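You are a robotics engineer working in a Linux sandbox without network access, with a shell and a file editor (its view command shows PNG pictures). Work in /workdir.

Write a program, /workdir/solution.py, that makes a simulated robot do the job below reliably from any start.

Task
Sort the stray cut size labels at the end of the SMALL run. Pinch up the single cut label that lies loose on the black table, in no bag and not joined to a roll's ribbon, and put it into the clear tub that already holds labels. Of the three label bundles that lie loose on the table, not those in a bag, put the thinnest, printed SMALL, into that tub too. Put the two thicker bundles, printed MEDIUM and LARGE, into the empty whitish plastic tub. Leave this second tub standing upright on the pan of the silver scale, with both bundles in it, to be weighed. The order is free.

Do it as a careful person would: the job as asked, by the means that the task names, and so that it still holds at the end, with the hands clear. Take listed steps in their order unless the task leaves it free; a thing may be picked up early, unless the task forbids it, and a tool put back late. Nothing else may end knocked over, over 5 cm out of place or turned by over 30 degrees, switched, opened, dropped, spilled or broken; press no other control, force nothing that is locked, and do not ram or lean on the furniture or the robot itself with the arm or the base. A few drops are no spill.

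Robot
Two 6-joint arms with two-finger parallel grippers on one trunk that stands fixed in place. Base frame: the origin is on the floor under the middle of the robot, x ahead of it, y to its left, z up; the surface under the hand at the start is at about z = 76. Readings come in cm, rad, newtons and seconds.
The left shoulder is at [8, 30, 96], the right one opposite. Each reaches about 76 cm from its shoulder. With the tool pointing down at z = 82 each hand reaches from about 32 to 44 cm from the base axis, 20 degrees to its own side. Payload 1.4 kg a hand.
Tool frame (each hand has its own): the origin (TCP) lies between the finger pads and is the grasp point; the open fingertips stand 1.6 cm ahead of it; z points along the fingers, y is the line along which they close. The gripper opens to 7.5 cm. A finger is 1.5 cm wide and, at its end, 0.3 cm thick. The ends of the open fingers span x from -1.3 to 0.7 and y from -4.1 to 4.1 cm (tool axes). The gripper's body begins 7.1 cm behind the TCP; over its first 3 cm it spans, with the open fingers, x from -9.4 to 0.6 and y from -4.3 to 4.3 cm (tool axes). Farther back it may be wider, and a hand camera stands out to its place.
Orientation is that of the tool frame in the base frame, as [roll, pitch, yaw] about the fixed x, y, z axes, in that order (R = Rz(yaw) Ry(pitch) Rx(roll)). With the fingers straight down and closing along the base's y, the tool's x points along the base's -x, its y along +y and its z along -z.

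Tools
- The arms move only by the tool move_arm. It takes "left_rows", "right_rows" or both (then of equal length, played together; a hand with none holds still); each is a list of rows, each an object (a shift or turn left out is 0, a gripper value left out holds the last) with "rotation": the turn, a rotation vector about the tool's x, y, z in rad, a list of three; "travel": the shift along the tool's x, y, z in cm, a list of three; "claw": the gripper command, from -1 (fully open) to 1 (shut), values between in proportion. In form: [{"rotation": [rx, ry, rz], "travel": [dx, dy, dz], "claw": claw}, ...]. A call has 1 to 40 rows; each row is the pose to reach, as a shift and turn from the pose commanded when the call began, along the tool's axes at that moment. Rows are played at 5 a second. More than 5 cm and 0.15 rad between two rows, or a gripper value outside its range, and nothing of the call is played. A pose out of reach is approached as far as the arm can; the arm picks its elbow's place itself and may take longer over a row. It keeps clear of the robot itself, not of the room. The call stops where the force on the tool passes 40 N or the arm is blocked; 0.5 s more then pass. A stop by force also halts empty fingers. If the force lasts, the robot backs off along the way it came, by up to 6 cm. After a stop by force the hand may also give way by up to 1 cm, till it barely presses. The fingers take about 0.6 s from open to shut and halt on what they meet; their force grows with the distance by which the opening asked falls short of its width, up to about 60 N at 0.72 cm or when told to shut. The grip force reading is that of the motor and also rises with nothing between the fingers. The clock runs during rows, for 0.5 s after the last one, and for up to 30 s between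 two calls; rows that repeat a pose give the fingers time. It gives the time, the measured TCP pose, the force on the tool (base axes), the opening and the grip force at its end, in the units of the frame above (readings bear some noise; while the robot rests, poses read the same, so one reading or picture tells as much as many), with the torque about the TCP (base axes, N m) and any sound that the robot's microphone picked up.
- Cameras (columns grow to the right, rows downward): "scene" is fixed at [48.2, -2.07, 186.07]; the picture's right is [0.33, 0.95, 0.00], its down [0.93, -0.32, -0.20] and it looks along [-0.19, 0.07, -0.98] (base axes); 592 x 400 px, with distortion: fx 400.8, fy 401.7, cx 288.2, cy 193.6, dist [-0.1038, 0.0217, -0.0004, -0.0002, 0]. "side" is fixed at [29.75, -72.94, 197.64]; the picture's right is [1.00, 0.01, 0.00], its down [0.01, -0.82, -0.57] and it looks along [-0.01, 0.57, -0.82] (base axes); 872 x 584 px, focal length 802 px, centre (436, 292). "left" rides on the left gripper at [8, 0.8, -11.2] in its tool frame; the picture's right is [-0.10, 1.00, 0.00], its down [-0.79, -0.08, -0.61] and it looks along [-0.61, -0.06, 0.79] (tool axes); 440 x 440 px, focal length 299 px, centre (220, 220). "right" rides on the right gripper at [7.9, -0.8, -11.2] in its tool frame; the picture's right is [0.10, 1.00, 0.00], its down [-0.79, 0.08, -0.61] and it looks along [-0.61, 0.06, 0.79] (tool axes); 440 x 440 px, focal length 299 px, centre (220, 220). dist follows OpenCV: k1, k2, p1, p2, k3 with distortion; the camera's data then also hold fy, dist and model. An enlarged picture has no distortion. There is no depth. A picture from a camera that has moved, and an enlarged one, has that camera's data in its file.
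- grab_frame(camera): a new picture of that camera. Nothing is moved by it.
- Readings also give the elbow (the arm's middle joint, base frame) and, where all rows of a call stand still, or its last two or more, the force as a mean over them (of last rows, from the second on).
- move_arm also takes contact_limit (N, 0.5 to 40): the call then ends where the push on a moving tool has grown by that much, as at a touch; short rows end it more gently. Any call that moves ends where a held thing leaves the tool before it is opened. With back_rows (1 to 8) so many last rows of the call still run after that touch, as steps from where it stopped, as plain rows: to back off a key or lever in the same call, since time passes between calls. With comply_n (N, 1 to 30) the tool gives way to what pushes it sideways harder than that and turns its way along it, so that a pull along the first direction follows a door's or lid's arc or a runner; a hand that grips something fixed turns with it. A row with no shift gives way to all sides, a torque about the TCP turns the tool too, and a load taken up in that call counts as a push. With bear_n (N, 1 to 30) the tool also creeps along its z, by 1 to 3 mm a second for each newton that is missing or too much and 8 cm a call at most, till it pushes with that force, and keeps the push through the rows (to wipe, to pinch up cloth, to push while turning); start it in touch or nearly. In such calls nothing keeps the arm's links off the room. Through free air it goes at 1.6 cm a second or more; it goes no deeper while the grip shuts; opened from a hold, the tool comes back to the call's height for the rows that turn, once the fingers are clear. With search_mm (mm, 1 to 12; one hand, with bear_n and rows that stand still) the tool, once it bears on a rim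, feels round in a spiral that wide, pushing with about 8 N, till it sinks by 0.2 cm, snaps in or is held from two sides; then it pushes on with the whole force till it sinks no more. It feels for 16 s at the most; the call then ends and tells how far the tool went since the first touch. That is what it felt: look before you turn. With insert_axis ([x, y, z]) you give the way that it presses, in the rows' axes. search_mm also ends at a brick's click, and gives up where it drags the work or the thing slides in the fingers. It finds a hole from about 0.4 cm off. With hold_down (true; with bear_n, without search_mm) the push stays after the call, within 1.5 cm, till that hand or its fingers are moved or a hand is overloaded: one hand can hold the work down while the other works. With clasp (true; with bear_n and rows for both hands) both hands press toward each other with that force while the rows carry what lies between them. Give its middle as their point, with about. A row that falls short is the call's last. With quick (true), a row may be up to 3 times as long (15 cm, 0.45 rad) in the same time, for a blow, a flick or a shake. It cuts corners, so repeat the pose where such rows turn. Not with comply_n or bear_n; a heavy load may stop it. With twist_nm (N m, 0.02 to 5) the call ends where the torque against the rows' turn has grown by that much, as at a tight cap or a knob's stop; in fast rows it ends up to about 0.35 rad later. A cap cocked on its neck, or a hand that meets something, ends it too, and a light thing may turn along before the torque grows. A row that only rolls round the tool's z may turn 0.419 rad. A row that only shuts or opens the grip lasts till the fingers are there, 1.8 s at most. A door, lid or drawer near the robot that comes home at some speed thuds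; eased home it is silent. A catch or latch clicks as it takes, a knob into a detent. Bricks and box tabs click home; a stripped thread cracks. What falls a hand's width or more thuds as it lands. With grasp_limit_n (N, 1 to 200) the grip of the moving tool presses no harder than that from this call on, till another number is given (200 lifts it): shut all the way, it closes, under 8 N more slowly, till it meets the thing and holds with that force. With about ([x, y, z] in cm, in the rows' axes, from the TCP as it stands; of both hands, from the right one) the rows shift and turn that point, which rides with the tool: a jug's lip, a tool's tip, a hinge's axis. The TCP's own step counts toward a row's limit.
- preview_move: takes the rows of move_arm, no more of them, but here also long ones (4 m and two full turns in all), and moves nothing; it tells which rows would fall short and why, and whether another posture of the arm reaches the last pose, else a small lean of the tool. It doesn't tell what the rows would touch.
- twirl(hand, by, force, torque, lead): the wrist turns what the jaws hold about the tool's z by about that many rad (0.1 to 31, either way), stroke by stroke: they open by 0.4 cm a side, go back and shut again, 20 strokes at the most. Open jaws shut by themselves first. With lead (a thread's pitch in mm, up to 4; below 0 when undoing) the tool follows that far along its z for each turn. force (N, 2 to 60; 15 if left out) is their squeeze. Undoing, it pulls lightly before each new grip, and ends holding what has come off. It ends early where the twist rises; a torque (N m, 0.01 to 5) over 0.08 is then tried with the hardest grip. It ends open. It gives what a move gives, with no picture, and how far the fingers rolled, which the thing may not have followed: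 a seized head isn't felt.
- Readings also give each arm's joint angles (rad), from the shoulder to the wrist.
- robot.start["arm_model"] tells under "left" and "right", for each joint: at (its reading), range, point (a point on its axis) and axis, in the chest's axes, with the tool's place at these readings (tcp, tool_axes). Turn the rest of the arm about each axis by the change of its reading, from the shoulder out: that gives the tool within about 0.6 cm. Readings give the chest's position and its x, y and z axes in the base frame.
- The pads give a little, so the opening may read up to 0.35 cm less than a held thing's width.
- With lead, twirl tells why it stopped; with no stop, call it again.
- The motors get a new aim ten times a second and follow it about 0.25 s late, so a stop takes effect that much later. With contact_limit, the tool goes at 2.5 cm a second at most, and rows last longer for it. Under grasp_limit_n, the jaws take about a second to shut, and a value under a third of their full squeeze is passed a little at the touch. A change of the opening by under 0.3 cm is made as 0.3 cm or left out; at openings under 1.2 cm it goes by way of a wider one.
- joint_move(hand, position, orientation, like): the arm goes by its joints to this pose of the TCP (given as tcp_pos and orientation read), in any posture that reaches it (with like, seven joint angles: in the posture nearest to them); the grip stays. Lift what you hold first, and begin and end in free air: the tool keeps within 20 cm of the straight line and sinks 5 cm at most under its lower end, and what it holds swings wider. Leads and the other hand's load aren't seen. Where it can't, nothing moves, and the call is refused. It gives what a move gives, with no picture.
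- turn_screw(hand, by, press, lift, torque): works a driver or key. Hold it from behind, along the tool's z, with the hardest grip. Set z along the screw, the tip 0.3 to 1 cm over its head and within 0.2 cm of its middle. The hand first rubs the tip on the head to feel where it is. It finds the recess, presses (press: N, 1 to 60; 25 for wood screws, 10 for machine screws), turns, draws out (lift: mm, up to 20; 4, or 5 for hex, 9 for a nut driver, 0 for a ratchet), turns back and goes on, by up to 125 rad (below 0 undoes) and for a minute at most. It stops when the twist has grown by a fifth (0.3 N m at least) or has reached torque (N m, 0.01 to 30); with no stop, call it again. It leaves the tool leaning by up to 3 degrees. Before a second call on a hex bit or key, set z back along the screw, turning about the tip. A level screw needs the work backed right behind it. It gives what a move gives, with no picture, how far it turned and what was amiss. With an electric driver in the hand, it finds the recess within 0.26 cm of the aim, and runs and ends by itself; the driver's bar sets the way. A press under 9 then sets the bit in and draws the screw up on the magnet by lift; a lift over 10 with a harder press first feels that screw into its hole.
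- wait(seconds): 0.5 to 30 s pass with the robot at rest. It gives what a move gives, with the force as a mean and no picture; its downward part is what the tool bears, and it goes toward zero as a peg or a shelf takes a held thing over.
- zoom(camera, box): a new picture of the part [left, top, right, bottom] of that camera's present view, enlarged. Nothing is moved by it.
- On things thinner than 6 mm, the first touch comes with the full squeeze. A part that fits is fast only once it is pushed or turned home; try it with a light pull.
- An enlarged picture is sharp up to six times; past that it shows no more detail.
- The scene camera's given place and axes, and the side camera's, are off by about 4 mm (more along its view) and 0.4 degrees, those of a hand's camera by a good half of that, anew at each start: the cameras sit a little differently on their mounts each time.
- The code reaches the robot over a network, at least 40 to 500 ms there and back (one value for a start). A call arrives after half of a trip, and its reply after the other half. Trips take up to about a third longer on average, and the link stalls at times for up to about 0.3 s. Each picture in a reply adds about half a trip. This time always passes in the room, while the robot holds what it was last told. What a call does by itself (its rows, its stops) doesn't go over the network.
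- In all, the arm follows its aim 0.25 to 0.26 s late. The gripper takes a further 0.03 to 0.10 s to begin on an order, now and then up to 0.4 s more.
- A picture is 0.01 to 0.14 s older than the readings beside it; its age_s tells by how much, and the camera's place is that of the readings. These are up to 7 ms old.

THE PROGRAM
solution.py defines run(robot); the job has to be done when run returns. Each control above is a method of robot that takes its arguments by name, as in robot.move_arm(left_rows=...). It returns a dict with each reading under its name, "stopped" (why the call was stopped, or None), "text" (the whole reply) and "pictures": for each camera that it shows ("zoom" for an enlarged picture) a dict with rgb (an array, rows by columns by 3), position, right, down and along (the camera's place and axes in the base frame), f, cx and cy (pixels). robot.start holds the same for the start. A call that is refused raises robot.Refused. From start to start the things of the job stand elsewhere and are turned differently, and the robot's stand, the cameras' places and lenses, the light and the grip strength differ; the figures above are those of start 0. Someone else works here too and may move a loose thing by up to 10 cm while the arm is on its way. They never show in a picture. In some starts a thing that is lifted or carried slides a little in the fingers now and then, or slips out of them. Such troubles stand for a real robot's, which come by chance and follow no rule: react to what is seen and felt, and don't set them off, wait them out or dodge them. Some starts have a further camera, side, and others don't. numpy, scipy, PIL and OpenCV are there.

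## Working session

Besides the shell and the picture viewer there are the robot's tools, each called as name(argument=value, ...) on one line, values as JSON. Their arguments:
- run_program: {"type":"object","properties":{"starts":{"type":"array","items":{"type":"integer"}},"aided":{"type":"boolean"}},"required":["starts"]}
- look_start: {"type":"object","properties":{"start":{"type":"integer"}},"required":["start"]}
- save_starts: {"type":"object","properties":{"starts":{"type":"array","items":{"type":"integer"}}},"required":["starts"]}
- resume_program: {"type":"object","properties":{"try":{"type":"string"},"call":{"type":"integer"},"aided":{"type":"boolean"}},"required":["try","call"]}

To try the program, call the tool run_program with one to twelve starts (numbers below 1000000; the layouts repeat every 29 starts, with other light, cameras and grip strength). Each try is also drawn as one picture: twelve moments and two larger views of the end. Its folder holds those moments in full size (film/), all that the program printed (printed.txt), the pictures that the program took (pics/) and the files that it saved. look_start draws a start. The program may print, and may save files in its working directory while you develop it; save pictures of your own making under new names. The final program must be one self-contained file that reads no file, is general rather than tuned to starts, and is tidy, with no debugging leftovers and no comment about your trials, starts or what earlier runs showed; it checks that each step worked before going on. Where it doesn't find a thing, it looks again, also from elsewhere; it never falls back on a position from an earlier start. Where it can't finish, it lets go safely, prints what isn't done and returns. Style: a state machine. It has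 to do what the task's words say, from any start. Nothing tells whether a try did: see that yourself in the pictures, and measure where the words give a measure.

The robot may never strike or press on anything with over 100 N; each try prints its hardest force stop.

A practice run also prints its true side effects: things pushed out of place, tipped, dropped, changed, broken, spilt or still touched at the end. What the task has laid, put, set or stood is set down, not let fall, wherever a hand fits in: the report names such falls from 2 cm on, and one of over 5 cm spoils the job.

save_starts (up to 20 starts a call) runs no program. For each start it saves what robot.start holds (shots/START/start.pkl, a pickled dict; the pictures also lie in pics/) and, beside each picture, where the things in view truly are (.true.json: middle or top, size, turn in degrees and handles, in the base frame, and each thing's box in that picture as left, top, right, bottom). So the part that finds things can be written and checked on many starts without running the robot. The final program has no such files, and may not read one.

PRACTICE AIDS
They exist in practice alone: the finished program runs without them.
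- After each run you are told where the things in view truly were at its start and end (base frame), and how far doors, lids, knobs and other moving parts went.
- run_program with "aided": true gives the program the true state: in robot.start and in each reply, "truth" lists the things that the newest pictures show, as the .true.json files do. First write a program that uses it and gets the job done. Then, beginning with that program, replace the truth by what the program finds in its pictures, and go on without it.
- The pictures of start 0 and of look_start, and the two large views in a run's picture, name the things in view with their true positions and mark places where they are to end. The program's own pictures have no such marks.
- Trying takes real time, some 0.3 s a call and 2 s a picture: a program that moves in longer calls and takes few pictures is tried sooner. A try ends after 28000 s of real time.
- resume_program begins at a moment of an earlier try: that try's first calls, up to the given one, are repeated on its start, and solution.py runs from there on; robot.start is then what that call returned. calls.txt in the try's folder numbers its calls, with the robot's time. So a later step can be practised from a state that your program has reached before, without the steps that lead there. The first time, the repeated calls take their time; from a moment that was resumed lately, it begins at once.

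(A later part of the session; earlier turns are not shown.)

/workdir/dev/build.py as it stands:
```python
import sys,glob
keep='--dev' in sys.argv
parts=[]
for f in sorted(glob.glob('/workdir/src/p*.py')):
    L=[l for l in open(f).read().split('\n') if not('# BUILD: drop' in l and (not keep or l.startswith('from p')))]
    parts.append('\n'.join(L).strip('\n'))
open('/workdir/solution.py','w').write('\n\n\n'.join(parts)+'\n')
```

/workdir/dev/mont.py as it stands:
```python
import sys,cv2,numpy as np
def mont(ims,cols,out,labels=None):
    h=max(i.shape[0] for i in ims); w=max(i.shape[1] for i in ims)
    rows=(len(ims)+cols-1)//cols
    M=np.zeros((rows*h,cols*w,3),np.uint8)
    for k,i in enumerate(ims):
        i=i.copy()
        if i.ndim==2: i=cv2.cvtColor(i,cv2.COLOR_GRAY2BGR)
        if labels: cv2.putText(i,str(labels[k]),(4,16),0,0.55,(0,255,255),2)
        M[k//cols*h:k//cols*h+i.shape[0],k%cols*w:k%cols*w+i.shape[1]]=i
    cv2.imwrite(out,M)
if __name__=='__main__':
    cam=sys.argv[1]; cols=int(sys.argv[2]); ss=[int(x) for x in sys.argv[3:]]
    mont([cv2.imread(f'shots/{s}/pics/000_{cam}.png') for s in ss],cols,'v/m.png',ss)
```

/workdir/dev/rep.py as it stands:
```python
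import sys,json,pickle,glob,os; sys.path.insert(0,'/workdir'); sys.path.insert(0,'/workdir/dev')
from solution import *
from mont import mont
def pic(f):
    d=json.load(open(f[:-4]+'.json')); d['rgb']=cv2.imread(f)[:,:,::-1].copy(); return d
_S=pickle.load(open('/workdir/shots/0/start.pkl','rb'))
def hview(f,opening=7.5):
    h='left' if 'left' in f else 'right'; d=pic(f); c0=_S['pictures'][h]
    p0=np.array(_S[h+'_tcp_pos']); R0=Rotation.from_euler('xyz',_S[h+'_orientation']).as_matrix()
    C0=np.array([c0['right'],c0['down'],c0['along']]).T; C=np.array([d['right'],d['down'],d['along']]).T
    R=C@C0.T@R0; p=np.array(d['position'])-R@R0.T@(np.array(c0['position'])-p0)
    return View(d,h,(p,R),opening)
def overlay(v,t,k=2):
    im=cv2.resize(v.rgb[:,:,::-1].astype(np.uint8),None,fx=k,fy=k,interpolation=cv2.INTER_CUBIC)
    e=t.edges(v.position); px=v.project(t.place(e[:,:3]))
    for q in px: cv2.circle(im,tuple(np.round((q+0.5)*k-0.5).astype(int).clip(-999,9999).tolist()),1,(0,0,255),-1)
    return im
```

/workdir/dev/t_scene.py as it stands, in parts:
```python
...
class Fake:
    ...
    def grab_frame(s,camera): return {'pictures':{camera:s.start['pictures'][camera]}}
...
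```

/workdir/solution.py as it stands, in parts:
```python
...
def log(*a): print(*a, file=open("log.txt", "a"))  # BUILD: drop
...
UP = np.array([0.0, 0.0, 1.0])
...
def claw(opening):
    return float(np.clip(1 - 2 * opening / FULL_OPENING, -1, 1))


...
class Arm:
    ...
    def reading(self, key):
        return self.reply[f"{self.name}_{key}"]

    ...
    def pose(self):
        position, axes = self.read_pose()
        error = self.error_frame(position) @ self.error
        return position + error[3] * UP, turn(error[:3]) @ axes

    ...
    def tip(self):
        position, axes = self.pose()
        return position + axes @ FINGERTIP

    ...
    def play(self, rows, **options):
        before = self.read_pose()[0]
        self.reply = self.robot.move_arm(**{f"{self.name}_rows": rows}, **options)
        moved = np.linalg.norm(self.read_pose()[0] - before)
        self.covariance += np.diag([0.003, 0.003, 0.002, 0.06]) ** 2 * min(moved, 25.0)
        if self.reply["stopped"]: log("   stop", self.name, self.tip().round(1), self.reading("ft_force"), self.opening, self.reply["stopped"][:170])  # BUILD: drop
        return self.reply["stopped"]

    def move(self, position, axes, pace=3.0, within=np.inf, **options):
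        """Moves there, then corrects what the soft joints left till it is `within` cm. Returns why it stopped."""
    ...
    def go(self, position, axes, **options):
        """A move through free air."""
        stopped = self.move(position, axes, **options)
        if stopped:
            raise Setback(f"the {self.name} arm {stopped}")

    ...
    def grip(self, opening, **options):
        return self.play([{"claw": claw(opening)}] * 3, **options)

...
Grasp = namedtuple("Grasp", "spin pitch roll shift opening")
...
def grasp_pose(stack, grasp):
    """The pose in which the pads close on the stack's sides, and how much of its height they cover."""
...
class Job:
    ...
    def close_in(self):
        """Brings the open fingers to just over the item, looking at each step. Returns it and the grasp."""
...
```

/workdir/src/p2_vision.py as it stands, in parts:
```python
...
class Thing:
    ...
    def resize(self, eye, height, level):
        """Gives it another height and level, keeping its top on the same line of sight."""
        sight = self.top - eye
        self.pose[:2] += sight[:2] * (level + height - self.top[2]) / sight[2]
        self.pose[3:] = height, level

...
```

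run_program(starts=[3,5,6,27], aided=true)

```text
start 3: the program ran to its end; ended at 592 s after 396 calls; force stops 0; side effects: none; picture: runs/014_start3/film.png
truly, at the start (base frame, cm): single cut label middle [27.5, -20.0, 76.0], its own corners [[26.4, -16.9, 76.0], [24.2, -19.6, 76.0], [28.6, -23.1, 76.1], [30.8, -20.3, 76.0]], 100% lying open; label tub middle [47.3, -19.2, 81.9], turned -90.0 degrees; bundle of 100 SMALL labels middle [27.4, 13.6, 76.8], turned 92.0 degrees; bundle of 150 MEDIUM labels middle [27.4, 20.3, 77.2], turned 175.0 degrees; spare tub middle [40.7, 23.6, 81.9], turned -93.0 degrees; bundle of 200 LARGE labels middle [32.5, 35.7, 77.6], turned 41.0 degrees; kitchen scale pan top [59.0, 26.8, 77.8], turned 0.0 degrees; fourth label of the ribbon middle [38.1, -25.7, 80.9], its own corners [[36.0, -23.7, 80.1], [35.5, -27.2, 80.1], [40.3, -27.8, 80.3], [40.8, -24.3, 80.3]], 99% lying open; label roll middle [38.1, -25.7, 78.7], turned -97.0 degrees; brand label middle [39.5, -34.2, 76.9], its own corners [[37.5, -36.9, 76.8], [40.9, -37.1, 77.0], [41.3, -31.5, 76.5], [37.8, -31.3, 76.3]], 100% lying open; brand label middle [39.2, -33.8, 76.7], its own corners [[38.4, -30.5, 76.3], [36.0, -33.0, 76.4], [39.9, -37.0, 76.8], [42.4, -34.5, 77.0]], 100% lying open; care label middle [42.6, -32.3, 76.5], its own corners [[43.7, -35.4, 76.8], [45.9, -32.6, 76.5], [41.5, -29.2, 76.4], [39.3, -31.8, 76.2]], 100% lying open; size label middle [41.2, -32.9, 76.4], its own corners [[42.0, -29.7, 76.3], [38.7, -30.8, 76.1], [40.3, -36.1, 76.4], [43.7, -35.0, 76.7]], 100% lying open; brand label middle [40.1, -31.6, 76.1], its own corners [[43.3, -32.3, 76.1], [42.2, -29.0, 76.1], [36.8, -30.8, 76.2], [38.0, -34.1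, 76.2]], 100% lying open; brand label middle [42.7, -34.8, 77.1], its own corners [[39.7, -33.6, 77.2], [40.3, -37.1, 77.1], [45.8, -36.0, 76.6], [45.2, -32.6, 76.9]], 100% lying open; care label middle [40.9, -35.2, 76.7], its own corners [[43.7, -33.5, 76.7], [40.6, -31.9, 76.5], [38.1, -37.0, 76.5], [41.2, -38.5, 76.7]], 100% lying open
truly, at the end (base frame, cm): single cut label middle [31.4, -44.9, 76.5], its own corners [[33.0, -42.1, 76.0], [34.0, -45.4, 76.7], [29.0, -46.9, 76.0], [30.2, -46.2, 77.5]], 86% lying open; label tub middle [47.4, -19.3, 81.9], turned -89.0 degrees; bundle of 100 SMALL labels middle [46.7, -19.5, 77.5], turned -74.0 degrees; bundle of 150 MEDIUM labels middle [58.2, 27.2, 79.4], turned -112.0 degrees; spare tub middle [59.3, 27.2, 83.7], turned -102.0 degrees; bundle of 200 LARGE labels middle [58.5, 27.2, 82.2], turned 65.0 degrees; kitchen scale pan top [59.0, 26.8, 77.8], turned 0.0 degrees; concrete weight middle [38.2, 61.1, 78.6], turned -90.0 degrees; care label middle [36.8, -42.0, 76.2], its own corners [[37.6, -45.2, 76.3], [40.1, -42.7, 76.3], [36.1, -38.7, 76.0], [33.6, -41.2, 76.1]], 100% lying open; brand label middle [33.9, -37.9, 76.1], its own corners [[33.4, -34.6, 76.0], [30.7, -36.9, 76.1], [34.4, -41.1, 76.1], [37.0, -38.9, 76.1]], 100% lying open; care label middle [38.9, -43.2, 76.2], its own corners [[41.5, -45.2, 76.0], [41.9, -41.8, 76.1], [36.3, -41.0, 76.0], [35.9, -44.6, 76.2]], 100% lying open; size label middle [35.0, -36.7, 76.8], its own corners [[34.2, -39.8, 76.7], [37.5, -38.7, 76.4], [35.8, -33.4, 77.2], [32.5, -34.5, 77.4]], 100% lying open; care label middle [33.1, -34.8, 76.7], its own corners [[30.1, -33.4, 76.6], [30.4, -36.8, 76.6], [36.0, -36.2, 76.4], [35.6, -32.7, 76.3]], 100% lying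 open; size label middle [33.0, -34.9, 76.3], its own corners [[29.8, -34.2, 76.7], [30.9, -37.5, 76.5], [36.3, -35.6, 76.3], [35.1, -32.3, 76.2]], 100% lying open; care label middle [37.6, -38.6, 76.4], its own corners [[40.4, -40.3, 76.4], [40.3, -36.8, 76.6], [34.7, -37.0, 76.3], [34.8, -40.5, 76.1]], 100% lying open; care label middle [39.1, -40.0, 76.4], its own corners [[36.8, -42.4, 76.5], [40.2, -43.1, 76.5], [41.4, -37.6, 76.6], [38.0, -36.9, 76.4]], 100% lying open
truly, parts that move: kitchen scale tare button slides from 0 (shut) to 2 (open) mm: -0 at the start, -0 to -0 on the way, -0 at the end; top thread box lid turns from 0 (shut) to 150 (open) degrees: -0 at the start, -0 to -0 on the way, -0 at the end; middle thread box lid turns from 0 (shut) to 150 (open) degrees: -0 at the start, -0 to -0 on the way, -0 at the end; bottom thread box lid turns from 0 (shut) to 150 (open) degrees: -0 at the start, -0 to -0 on the way, -0 at the end
label: the label cannot be found
label: the label cannot be found
label: the label cannot be found
label: the label cannot be found
label: the label cannot be found
SMALL: the fingers met something
Not done: the label is not at the label tub.

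start 5: the program ran to its end; ended at 636 s after 387 calls; force stops 0; side effects: none; picture: runs/014_start5/film.png
truly, at the start (base frame, cm): single cut label middle [32.5, -20.0, 76.0], its own corners [[31.4, -16.9, 76.0], [29.2, -19.6, 76.0], [33.6, -23.1, 76.1], [35.8, -20.3, 76.0]], 100% lying open; label tub middle [52.3, -19.2, 81.9], turned -90.0 degrees; bundle of 100 SMALL labels middle [34.0, 11.0, 76.8], turned -90.0 degrees; bundle of 150 MEDIUM labels middle [31.3, 21.1, 77.2], turned 72.0 degrees; spare tub middle [46.9, 25.7, 81.9], turned 92.0 degrees; bundle of 200 LARGE labels middle [35.2, 28.8, 77.6], turned 17.0 degrees; kitchen scale pan top [64.0, 26.8, 77.8], turned 0.0 degrees; fourth label of the ribbon middle [43.1, -25.7, 80.9], its own corners [[41.0, -23.7, 80.1], [40.5, -27.2, 80.1], [45.3, -27.8, 80.3], [45.8, -24.3, 80.3]], 99% lying open; label roll middle [43.1, -25.7, 78.7], turned -97.0 degrees; third label of the ribbon middle [45.2, -26.0, 77.8], its own corners [[45.8, -24.3, 80.3], [45.4, -27.8, 80.3], [43.2, -27.5, 76.0], [43.7, -24.1, 76.0]], 54% lying open; care label middle [38.1, -34.8, 76.7], its own corners [[35.1, -33.4, 76.6], [35.4, -36.8, 76.6], [41.0, -36.2, 76.4], [40.6, -32.7, 76.3]], 100% lying open; care label middle [41.2, -33.0, 76.2], its own corners [[44.5, -33.6, 76.0], [43.3, -30.4, 76.1], [38.0, -32.2, 76.1], [39.2, -35.5, 76.2]], 100% lying open; size label middle [41.1, -34.8, 76.5], its own corners [[38.0, -33.4, 77.1], [38.4, -36.9, 76.8], [44.1, -36.2, 76.5], [43.7, -32.7, 76.6]], 100% lying open; second label of the ribbon middle [40.6, -25.4, 76.0], its own corners [[43.6, -24.1, 76.0], [43.2, -27.5, 76.0], [37.6, -26.8, 76.0], [38.1, -23.4, 76.0]], 100% lying open;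 brand label middle [44.5, -34.2, 76.9], its own corners [[42.5, -36.9, 76.8], [45.9, -37.1, 77.0], [46.3, -31.5, 76.5], [42.8, -31.3, 76.3]], 100% lying open; brand label middle [44.2, -33.8, 76.7], its own corners [[43.4, -30.5, 76.3], [41.0, -33.0, 76.4], [44.9, -37.0, 76.8], [47.4, -34.5, 77.0]], 100% lying open
truly, at the end (base frame, cm): single cut label middle [36.0, -48.0, 76.5], its own corners [[36.8, -45.1, 76.1], [34.4, -45.4, 76.2], [35.3, -50.9, 76.1], [37.4, -50.6, 76.1]], 81% lying open; label tub middle [52.7, -19.3, 81.9], turned -89.0 degrees; bundle of 100 SMALL labels middle [52.1, -19.7, 77.5], turned -76.0 degrees; bundle of 150 MEDIUM labels middle [65.4, 26.5, 82.6], turned 78.0 degrees; spare tub middle [65.1, 26.7, 83.7], turned 87.0 degrees; bundle of 200 LARGE labels middle [65.3, 26.2, 79.8], turned -109.0 degrees; kitchen scale pan top [64.0, 26.8, 77.8], turned 0.0 degrees; concrete weight middle [43.2, 61.1, 78.6], turned -90.0 degrees; care label middle [41.8, -42.0, 76.2], its own corners [[42.6, -45.2, 76.3], [45.1, -42.7, 76.3], [41.1, -38.7, 76.0], [38.6, -41.2, 76.1]], 100% lying open; brand label middle [38.9, -37.9, 76.1], its own corners [[38.4, -34.6, 76.0], [35.7, -36.9, 76.1], [39.4, -41.1, 76.1], [42.0, -38.9, 76.1]], 100% lying open; care label middle [38.1, -34.8, 76.7], its own corners [[35.1, -33.4, 76.6], [35.4, -36.8, 76.6], [41.0, -36.2, 76.4], [40.6, -32.7, 76.3]], 100% lying open; size label middle [40.0, -36.7, 76.8], its own corners [[39.2, -39.8, 76.7], [42.5, -38.7, 76.4], [40.8, -33.4, 77.2], [37.5, -34.5, 77.4]], 100% lying open; care label middle [43.9, -43.2, 76.2], its own corners [[46.5, -45.2, 76.0], [46.9, -41.8, 76.1], [41.3, -41.0, 76.0], [40.9, -44.6, 76.2]], 100% lying open; care label middle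 [40.3, -37.3, 76.2], its own corners [[38.2, -34.7, 76.2], [37.0, -38.0, 76.2], [42.3, -39.9, 76.2], [43.5, -36.6, 76.2]], 100% lying open; care label middle [42.6, -38.6, 76.4], its own corners [[45.4, -40.3, 76.4], [45.3, -36.8, 76.6], [39.7, -37.0, 76.3], [39.8, -40.5, 76.1]], 100% lying open; care label middle [44.1, -40.0, 76.4], its own corners [[41.8, -42.4, 76.5], [45.2, -43.1, 76.5], [46.4, -37.6, 76.6], [43.0, -36.9, 76.4]], 100% lying open
truly, parts that move: kitchen scale tare button slides from 0 (shut) to 2 (open) mm: -0 at the start, -0 to -0 on the way, -0 at the end; top thread box lid turns from 0 (shut) to 150 (open) degrees: -0 at the start, -0 to -0 on the way, -0 at the end
label: the label cannot be found
label: the label cannot be found
label: the label cannot be found
label: the label cannot be found
label: the label cannot be found
Not done: the label is not at the label tub.

start 6: the program ran to its end; ended at 489 s after 380 calls; force stops 0; side effects: none; picture: runs/014_start6/film.png
truly, at the start (base frame, cm): single cut label middle [32.5, -30.0, 76.0], its own corners [[31.4, -26.9, 76.0], [29.2, -29.6, 76.0], [33.6, -33.1, 76.1], [35.8, -30.3, 76.0]], 100% lying open; label tub middle [52.3, -29.2, 81.9], turned -90.0 degrees; bundle of 100 SMALL labels middle [31.7, 2.2, 76.8], turned -73.0 degrees; bundle of 150 MEDIUM labels middle [31.8, 11.3, 77.2], turned 5.0 degrees; spare tub middle [47.0, 12.0, 81.9], turned -90.0 degrees; bundle of 200 LARGE labels middle [35.1, 18.2, 77.6], turned -111.0 degrees; kitchen scale pan top [64.0, 16.8, 77.8], turned 0.0 degrees; fourth label of the ribbon middle [43.1, -35.7, 80.9], its own corners [[41.0, -33.7, 80.1], [40.5, -37.2, 80.1], [45.3, -37.8, 80.3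], [45.8, -34.3, 80.3]], 99% lying open; label roll middle [43.1, -35.7, 78.7], turned -97.0 degrees; third label of the ribbon middle [45.2, -36.0, 77.8], its own corners [[45.8, -34.3, 80.3], [45.4, -37.8, 80.3], [43.2, -37.5, 76.0], [43.7, -34.1, 76.0]], 54% lying open; second label of the ribbon middle [40.6, -35.4, 76.0], its own corners [[43.6, -34.1, 76.0], [43.2, -37.5, 76.0], [37.6, -36.8, 76.0], [38.1, -33.4, 76.0]], 100% lying open; end label of the ribbon middle [35.0, -34.7, 76.0], its own corners [[38.0, -33.4, 76.0], [37.6, -36.8, 76.0], [32.0, -36.1, 76.0], [32.4, -32.7, 76.0]], 100% lying open; brand label middle [43.3, -21.4, 77.1], its own corners [[40.2, -20.6, 76.3], [41.4, -23.9, 76.1], [46.4, -22.2, 77.9], [45.2, -18.9, 78.2]], 100% lying open; brand label middle [41.6, -20.7, 76.7], its own corners [[44.5, -22.0, 77.1], [43.9, -18.7, 77.8], [38.6, -19.3, 76.1], [39.1, -22.8, 76.0]], 100% lying open; brand label middle [41.8, -20.4, 76.8], its own corners [[43.6, -23.2, 76.9], [45.0, -20.1, 77.8], [40.1, -17.5, 76.7], [38.6, -20.6, 76.1]], 100% lying open; size label middle [49.7, -30.1, 76.5], its own corners [[50.2, -26.9, 76.6], [47.0, -28.2, 76.5], [49.2, -33.4, 76.5], [52.4, -32.0, 76.5]], 100% lying open
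truly, at the end (base frame, cm): single cut label middle [39.7, -32.3, 76.2], its own corners [[37.0, -34.1, 76.4], [40.2, -35.5, 76.3], [42.5, -30.5, 76.1], [39.3, -29.1, 76.7]], 100% lying open; label tub middle [52.5, -29.1, 81.9], turned -89.0 degrees; bundle of 100 SMALL labels middle [51.8, -29.0, 77.5], turned -90.0 degrees; bundle of 150 MEDIUM labels middle [63.6, 16.3, 82.6], turned 67.0 degrees; spare tub middle [63.9, 16.4, 83.7], turned -90.0 degrees; bundle of 200 LARGE labels middle [64.6, 15.8, 79.8], turned -113.0 degrees; kitchen scale pan top [64.0, 16.8, 77.8], turned 0.0 degrees; care label middle [38.1, -44.8, 76.7], its own corners [[35.1, -43.4, 76.6], [35.4, -46.8, 76.6], [41.0, -46.2, 76.4], [40.6, -42.7, 76.3]], 100% lying open; brand label middle [38.9, -47.9, 76.1], its own corners [[38.4, -44.6, 76.0], [35.7, -46.9, 76.1], [39.4, -51.1, 76.1], [42.0, -48.9, 76.1]], 100% lying open; size label middle [38.0, -44.9, 76.3], its own corners [[34.8, -44.2, 76.7], [35.9, -47.5, 76.5], [41.3, -45.6, 76.3], [40.1, -42.3, 76.2]], 100% lying open; size label middle [40.0, -46.7, 76.8], its own corners [[39.2, -49.8, 76.7], [42.5, -48.7, 76.4], [40.8, -43.4, 77.2], [37.5, -44.5, 77.4]], 100% lying open; concrete weight middle [43.2, 51.1, 78.6], turned -90.0 degrees; care label middle [40.3, -47.3, 76.2], its own corners [[38.2, -44.7, 76.2], [37.0, -48.0, 76.2], [42.3, -49.9, 76.2], [43.5, -46.6, 76.2]], 100% lying open; brand label middle [39.3, -44.7, 76.1], its own corners [[38.5, -47.9, 76.1], [41.8, -46.9, 76.0], [40.2, -41.5, 76.1], [36.9, -42.5, 76.1]], 100% lying open; care label middle [41.8, -52.0, 76.2], its own corners [[42.6, -55.2, 76.3], [45.1, -52.7, 76.3], [41.1, -48.7, 76.0], [38.6, -51.2, 76.1]], 100% lying open; size label middle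 [41.1, -44.8, 76.5], its own corners [[38.0, -43.4, 77.1], [38.4, -46.9, 76.8], [44.1, -46.2, 76.5], [43.7, -42.7, 76.6]], 100% lying open
truly, parts that move: kitchen scale tare button slides from 0 (shut) to 2 (open) mm: -0 at the start, -0 to -0 on the way, -0 at the end; top thread box lid turns from 0 (shut) to 150 (open) degrees: -0 at the start, -0 to -0 on the way, -0 at the end; middle thread box lid turns from 0 (shut) to 150 (open) degrees: -0 at the start, -0 to -0 on the way, -0 at the end
label: the pinch missed it
label: the label cannot be found
label: the label cannot be found
label: the label cannot be found
label: the label cannot be found
label: the label cannot be found
Not done: the label is not at the label tub.

start 27: the program ran to its end; ended at 580 s after 388 calls; force stops 0; side effects: none; picture: runs/014_start27/film.png
truly, at the start (base frame, cm): single cut label middle [27.5, -20.0, 76.0], its own corners [[26.4, -16.9, 76.0], [24.2, -19.6, 76.0], [28.6, -23.1, 76.1], [30.8, -20.3, 76.0]], 100% lying open; label tub middle [47.3, -19.2, 81.9], turned -90.0 degrees; bundle of 100 SMALL labels middle [26.1, 12.7, 76.8], turned -165.0 degrees; bundle of 150 MEDIUM labels middle [29.9, 19.1, 77.2], turned -94.0 degrees; spare tub middle [42.0, 22.0, 81.9], turned -90.0 degrees; bundle of 200 LARGE labels middle [26.3, 27.7, 77.6], turned -78.0 degrees; kitchen scale pan top [59.0, 26.8, 77.8], turned 0.0 degrees; fourth label of the ribbon middle [38.1, -25.7, 80.9], its own corners [[36.0, -23.7, 80.1], [35.5, -27.2, 80.1], [40.3, -27.8, 80.3], [40.8, -24.3, 80.3]], 99% lying open; label roll middle [38.1, -25.7, 78.7], turned -97.0 degrees; brand label middle [39.5, -34.2, 76.9], its own corners [[37.5,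 -36.9, 76.8], [40.9, -37.1, 77.0], [41.3, -31.5, 76.5], [37.8, -31.3, 76.3]], 100% lying open; brand label middle [39.2, -33.8, 76.7], its own corners [[38.4, -30.5, 76.3], [36.0, -33.0, 76.4], [39.9, -37.0, 76.8], [42.4, -34.5, 77.0]], 100% lying open; care label middle [42.6, -32.3, 76.5], its own corners [[43.7, -35.4, 76.8], [45.9, -32.6, 76.5], [41.5, -29.2, 76.4], [39.3, -31.8, 76.2]], 100% lying open; size label middle [41.2, -32.9, 76.4], its own corners [[42.0, -29.7, 76.3], [38.7, -30.8, 76.1], [40.3, -36.1, 76.4], [43.7, -35.0, 76.7]], 100% lying open; brand label middle [40.1, -31.6, 76.1], its own corners [[43.3, -32.3, 76.1], [42.2, -29.0, 76.1], [36.8, -30.8, 76.2], [38.0, -34.1, 76.2]], 100% lying open; brand label middle [42.7, -34.8, 77.1], its own corners [[39.7, -33.6, 77.2], [40.3, -37.1, 77.1], [45.8, -36.0, 76.6], [45.2, -32.6, 76.9]], 100% lying open; care label middle [40.9, -35.2, 76.7], its own corners [[43.7, -33.5, 76.7], [40.6, -31.9, 76.5], [38.1, -37.0, 76.5], [41.2, -38.5, 76.7]], 100% lying open
truly, at the end (base frame, cm): single cut label middle [27.8, -46.8, 77.3], its own corners [[27.3, -46.1, 79.9], [26.1, -45.0, 76.9], [27.0, -49.4, 76.2], [29.6, -47.4, 76.0]], 56% lying open; label tub middle [47.4, -19.3, 81.9], turned -89.0 degrees; bundle of 100 SMALL labels middle [48.1, -19.2, 77.5], turned 105.0 degrees; bundle of 150 MEDIUM labels middle [59.2, 26.3, 82.6], turned -13.0 degrees; spare tub middle [59.5, 26.6, 83.7], turned -93.0 degrees; bundle of 200 LARGE labels middle [58.7, 26.6, 79.8], turned -99.0 degrees; kitchen scale pan top [59.0, 26.8, 77.8], turned 0.0 degrees; concrete weight middle [38.2, 61.1, 78.6], turned -90.0 degrees; care label middle [36.8, -42.0, 76.2], its own corners [[37.6, -45.2, 76.3], [40.1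, -42.7, 76.3], [36.1, -38.7, 76.0], [33.6, -41.2, 76.1]], 100% lying open; brand label middle [33.9, -37.9, 76.1], its own corners [[33.4, -34.6, 76.0], [30.7, -36.9, 76.1], [34.4, -41.1, 76.1], [37.0, -38.9, 76.1]], 100% lying open; care label middle [38.9, -43.2, 76.2], its own corners [[41.5, -45.2, 76.0], [41.9, -41.8, 76.1], [36.3, -41.0, 76.0], [35.9, -44.6, 76.2]], 100% lying open; size label middle [35.0, -36.7, 76.8], its own corners [[34.2, -39.8, 76.7], [37.5, -38.7, 76.4], [35.8, -33.4, 77.2], [32.5, -34.5, 77.4]], 100% lying open; care label middle [33.1, -34.8, 76.7], its own corners [[30.1, -33.4, 76.6], [30.4, -36.8, 76.6], [36.0, -36.2, 76.4], [35.6, -32.7, 76.3]], 100% lying open; care label middle [37.6, -38.6, 76.4], its own corners [[40.4, -40.3, 76.4], [40.3, -36.8, 76.6], [34.7, -37.0, 76.3], [34.8, -40.5, 76.1]], 100% lying open; care label middle [39.1, -40.0, 76.4], its own corners [[36.8, -42.4, 76.5], [40.2, -43.1, 76.5], [41.4, -37.6, 76.6], [38.0, -36.9, 76.4]], 100% lying open; brand label middle [39.2, -38.6, 76.8], its own corners [[37.4, -41.4, 76.4], [40.9, -41.5, 76.7], [41.0, -35.9, 76.9], [37.5, -35.8, 76.4]], 100% lying open
truly, parts that move: kitchen scale tare button slides from 0 (shut) to 2 (open) mm: -0 at the start, -0 to -0 on the way, -0 at the end; top thread box lid turns from 0 (shut) to 150 (open) degrees: -0 at the start, -0 to -0 on the way, -0 at the end; middle thread box lid turns from 0 (shut) to 150 (open) degrees: -0 at the start, -0 to -0 on the way, -0 at the end
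label: the label cannot be found
label: the label cannot be found
label: the label cannot be found
label: the label cannot be found
label: the label cannot be found
Not done: the label is not at the label tub.
```

```bash
cd /workdir; for s in 3 5 6 27; do echo "== $s"; awk '/^pinch_label/{p=1} /^search/{exit} p' runs/014_start$s/log.txt | grep -v "sight\|  stack\|  T [^s]" | cut -c1-110 | head -14; done; python3 - <<'E'
import sys; sys.path.insert(0,'dev')
from rep import *
ims=[]
for s in (3,5,6,27):
    f=[f for f in sorted(glob.glob(f'runs/014_start{s}/pics/*right.png')) if '000_' not in f]
    ims+=[cv2.imread(x)[90:330,100:340] for x in f[3:5]]
mont([cv2.resize(i,None,fx=1.4,fy=1.4) for i in ims],4,'v/m.png')
E
```

```text
== 3
pinch_label label 20.1 6
  grasp 1.56 [0.  0.  0.  0.  5.6]
     T single cu[27.5,-20.0,76.0] label tub[47.3,-19.2,81.9] 100 SMALL[27.4,13.6,76.8] 150 MEDIU[27.4,20.3,77.
     T single cu[27.5,-20.0,76.0] label tub[47.3,-19.2,81.9] 100 SMALL[27.4,13.6,76.8] 150 MEDIU[27.4,20.3,77.
     T single cu[27.5,-20.0,76.0] label tub[47.3,-19.2,81.9] 100 SMALL[27.4,13.6,76.8] 150 MEDIU[27.4,20.3,77.
  bear [ 27.34 -19.27  75.75] [-2.1, -1.9, 10.4]
   stop right [ 27.6 -19.1  75.8] [-1.4, -1.0, 1.6] 1.27 stopped in row 14 (right hand): the held thing left t
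  pinched 0.11 [ 27.4 -19.2  79.4]
     T single cu[27.5,-19.8,81.4] label tub[47.3,-19.2,81.9] 100 SMALL[27.4,13.6,76.8] 150 MEDIU[27.4,20.3,77.
deposit label 42.6 6
  entry [-1.3 -0.3 -7.6] [ 0.33  0.09 -0.94] fall 2.19
put_down label 42.6 6
  spot [ 29.5 -47.5  77.4]
survey label 57.1 6
== 5
pinch_label label 23.5 6
  grasp 2.07 [0.  0.  0.  0.  5.6]
     T single cu[32.5,-20.0,76.0] label tub[52.3,-19.2,81.9] 100 SMALL[34.0,11.0,76.8] 150 MEDIU[31.3,21.1,77.
     T single cu[32.5,-20.0,76.0] label tub[52.3,-19.2,81.9] 100 SMALL[34.0,11.0,76.8] 150 MEDIU[31.3,21.1,77.
     T single cu[32.5,-20.0,76.0] label tub[52.3,-19.2,81.9] 100 SMALL[34.0,11.0,76.8] 150 MEDIU[31.3,21.1,77.
  bear [ 32.33 -20.26  75.91] [-0.4, -0.5, 10.1]
  pinched 0.15 [ 31.7 -20.5  78.1]
     T single cu[31.6,-20.7,79.4] label tub[52.3,-19.2,81.9] 100 SMALL[34.0,11.0,76.8] 150 MEDIU[31.3,21.1,77.
deposit label 48.1 6
  entry [-1.3 -0.3 -7.6] [ 0.33  0.08 -0.94] fall 2.19
put_down label 48.1 6
  spot [ 35.5 -47.5  77.5]
survey label 63.7 6
     T single cu[36.0,-48.0,76.5] label tub[52.3,-19.2,81.9] 100 SMALL[34.0,11.0,76.8] 150 MEDIU[31.3,21.1,77.
== 6
pinch_label label 16.1 5
  grasp 2.11 [0.  0.  0.  0.  5.6]
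     T single cu[32.5,-30.0,76.0] label tub[52.3,-29.2,81.9] 100 SMALL[31.7,2.2,76.8] 150 MEDIU[31.8,11.3,77.2
     T single cu[32.5,-30.0,76.0] label tub[52.3,-29.2,81.9] 100 SMALL[31.7,2.2,76.8] 150 MEDIU[31.8,11.3,77.2
     T single cu[32.5,-30.0,76.0] label tub[52.3,-29.2,81.9] 100 SMALL[31.7,2.2,76.8] 150 MEDIU[31.8,11.3,77.2
  bear [ 32.44 -29.65  75.89] [-0.7, -1.1, 9.7]
  pinched 0.0 [ 31.8 -29.6  78.1]
     T single cu[39.7,-32.3,76.2] label tub[52.3,-29.2,81.9] 100 SMALL[31.7,2.2,76.8] 150 MEDIU[31.8,11.3,77.2
SETBACK label the pinch missed it
recover label 35.2 5
survey label 39.2 5
     T single cu[39.7,-32.3,76.2] label tub[52.3,-29.2,81.9] 100 SMALL[31.7,2.2,76.8] 150 MEDIU[31.8,11.3,77.2
choose label 42.0 8
== 27
pinch_label label 19.2 5
  grasp 1.71 [0.  0.  0.  0.  5.6]
     T single cu[27.5,-20.0,76.0] label tub[47.3,-19.2,81.9] 100 SMALL[26.1,12.7,76.8] 150 MEDIU[29.9,19.1,77.
     T single cu[27.5,-20.0,76.0] label tub[47.3,-19.2,81.9] 100 SMALL[26.1,12.7,76.8] 150 MEDIU[29.9,19.1,77.
     T single cu[27.5,-20.0,76.0] label tub[47.3,-19.2,81.9] 100 SMALL[26.1,12.7,76.8] 150 MEDIU[29.9,19.1,77.
  bear [ 27.47 -19.6   76.19] [-0.8, -2.4, 10.7]
   stop right [ 27.4 -19.7  76.3] [0.3, -0.2, 0.9] 1.14 stopped in row 14 (right hand): the held thing left th
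  pinched 0.18 [ 27.2 -19.7  79.8]
     T single cu[26.5,-19.2,81.2] label tub[47.3,-19.2,81.9] 100 SMALL[26.1,12.7,76.8] 150 MEDIU[29.9,19.1,77.
deposit label 46.0 5
  entry [-1.3 -0.3 -7.6] [ 0.33  0.09 -0.94] fall 2.19
put_down label 46.0 6
  spot [ 28.5 -47.5  77.9]
survey label 61.0 6
```

View /workdir/v/m.png

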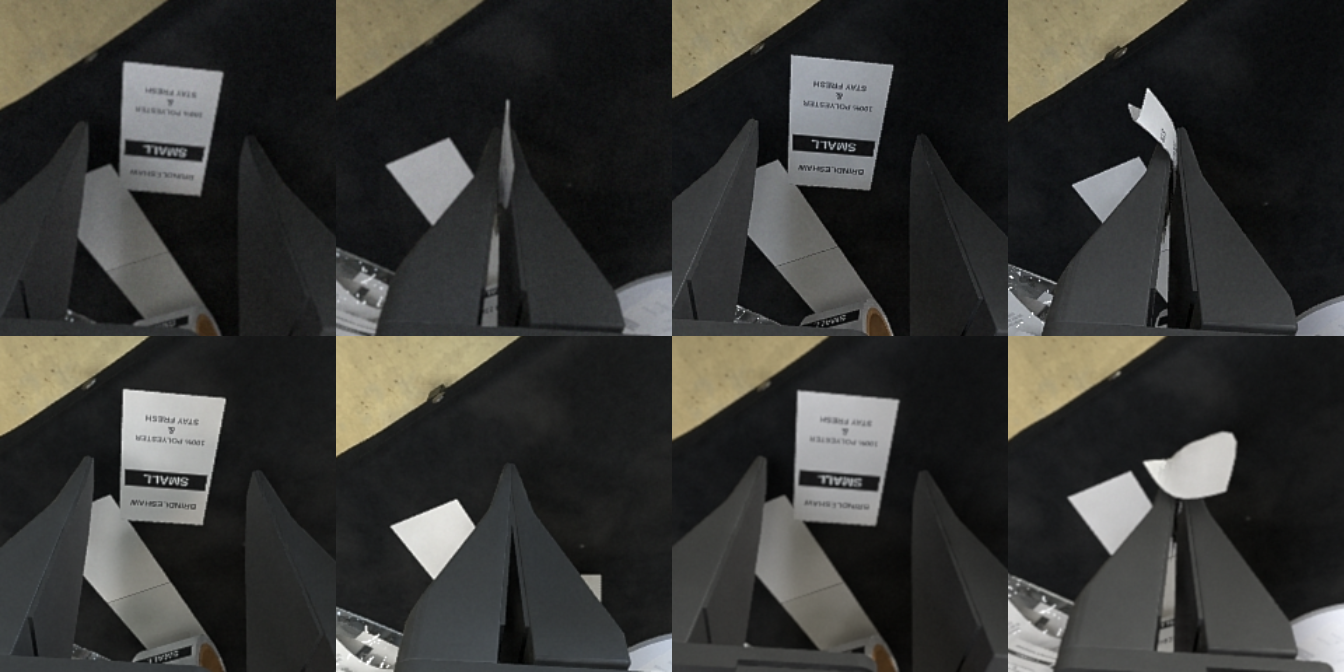

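```bash
cd /workdir; for d in runs/008_start* runs/009_start*; do echo "== $d"; cut -c1-120 $d/printed.txt | head -1; grep -i "lift\|shut\|open" $d/printed.txt | cut -c1-130 | tail -2; done 2>/dev/null | head -50
```

```text
== runs/008_start0
==  4.4 10 0 0.87 True [ 27.37 -24.49   5.59] [-2.9  2.2 -0. ]
shut F [0.5, -2.7, 12.3] op 0.29 tip [ 26.96 -24.04  75.51] None
== runs/008_start1
==  6.5 10 90 0.86 True [ 32.56 -25.09   5.63] [-0.5  0.3 -0. ]
shut F [-1.5, -0.2, 1.4] op 2.55 tip [ 32.75 -24.69  76.04] stopped in row 1 (right hand): the force on the tool passed its limit 
== runs/008_start2
==  2.4 15 0 0.86 True [ 32.36 -25.03   5.61] [-0.1 -1.2 -0. ]
shut F [-0.3, -1.7, 16.3] op 0.55 tip [ 31.92 -24.69  75.85] None
== runs/008_start3
==  4.4 20 0 0.86 True [ 27.48 -19.6    5.62] [-1.1  2.3 -0. ]
shut F [1.1, -0.2, 1.5] op 0.14 tip [ 26.95 -19.34  75.75] stopped in row 1 (right hand): the force on the tool passed its limit a
== runs/008_start4
==  4.4 28 90 0.86 True [ 32.2  -24.76   5.61] [ 1.1  2.2 -0. ]
shut F [-3.8, 1.2, 29.7] op 0.18 tip [ 32.62 -25.14  75.55] None
== runs/008_start5
==  4.4 5 0 0.85 True [ 32.31 -20.57   5.6 ] [-2.6  0.6 -0.1]
shut F [1.0, -3.3, 8.6] op 0.0 tip [ 31.19 -20.69  76.19] None
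== runs/009_start6
==  10 1 None 0.84 True [ 32.57 -29.9    5.63] [ 0.  -2.1 -0. ]
shut F 13.0 op 0.34 g 7.2 z 75.73 roll -0.002  ([32.9, -30.0, 76.8], 78.3, 0.56)
== runs/009_start7
==  14 2 None 0.81 True [ 27.   -24.55   5.66] [-0.1 -0.3 -0. ]
shut F 16.3 op 0.0 g 53.1 z 75.23 roll -0.013  ([27.7, -25.5, 80.9], 83.9, 0.35)
== runs/009_start8
==  10 1 6 0.85 True [ 32.74 -25.17   5.63] [ 0.  -2.1 -0. ]
shut F 14.3 op 0.14 g 56.1 z 75.82 roll -0.009  ([32.3, -25.1, 76.8], 78.0, 0.5)
== runs/009_start9
==  7 2 None 0.86 True [ 26.88 -24.65   5.59] [-2.9 -1.6  0. ]
shut F 10.9 op 0.14 g 58.0 z 75.4 roll -0.005  ([27.6, -25.3, 77.1], 78.4, 0.4)
```

```bash
cd /workdir; cat > dev/x_pinch.py <<'E'

def grasp_choices(stack):
    return [Grasp(spin, 0, 0, 0, OPEN) for spin in (np.pi / 2, -np.pi / 2)]
OPEN, FORCE = 4.2, 24
def lab(r):
    for t in r.get('truth', []):
        if 'single' in t['name']: return f"{t['centre']} top {t['top_z']} open {t['lies_open']}"
class X(Job):
    def pinch_label(self):
        arm = self.arm
        label, grasp = self.close_in()
        position, axes, _ = grasp_pose(label, grasp)
        arm.go(position + 0.5 * UP, axes, pace=1.5, within=0.15)
        arm.play([{}] * 14, bear_n=FORCE)
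        log("X bear", (arm.tip() - label.top).round(2), arm.reading("ft_force"), arm.opening)
        for _ in range(4):
            steps = np.arange(arm.opening - 0.31, 1.2, -0.31)
            if len(steps) == 0 or not arm.play([{"claw": claw(step)} for step in steps], bear_n=FORCE):
                break
        log("X part", arm.opening, arm.reading("ft_force"), lab(self.robot.grab_frame(camera='right')))
        arm.grip(0)
        log("X shut", arm.opening, arm.reading("ft_force"), (arm.tip() - label.top).round(2))
        position, axes = arm.pose()
        arm.move(position + 8 * UP, axes, pace=1.0)
        log("X lifted", arm.opening, arm.tip().round(1), lab(self.robot.grab_frame(camera='right')))
        return None
    def finish(self): return None
def run(robot):
    X(robot).run()
E
python3 dev/build.py --dev; cat dev/x_pinch.py >> solution.py
```

```text
(no output)
```

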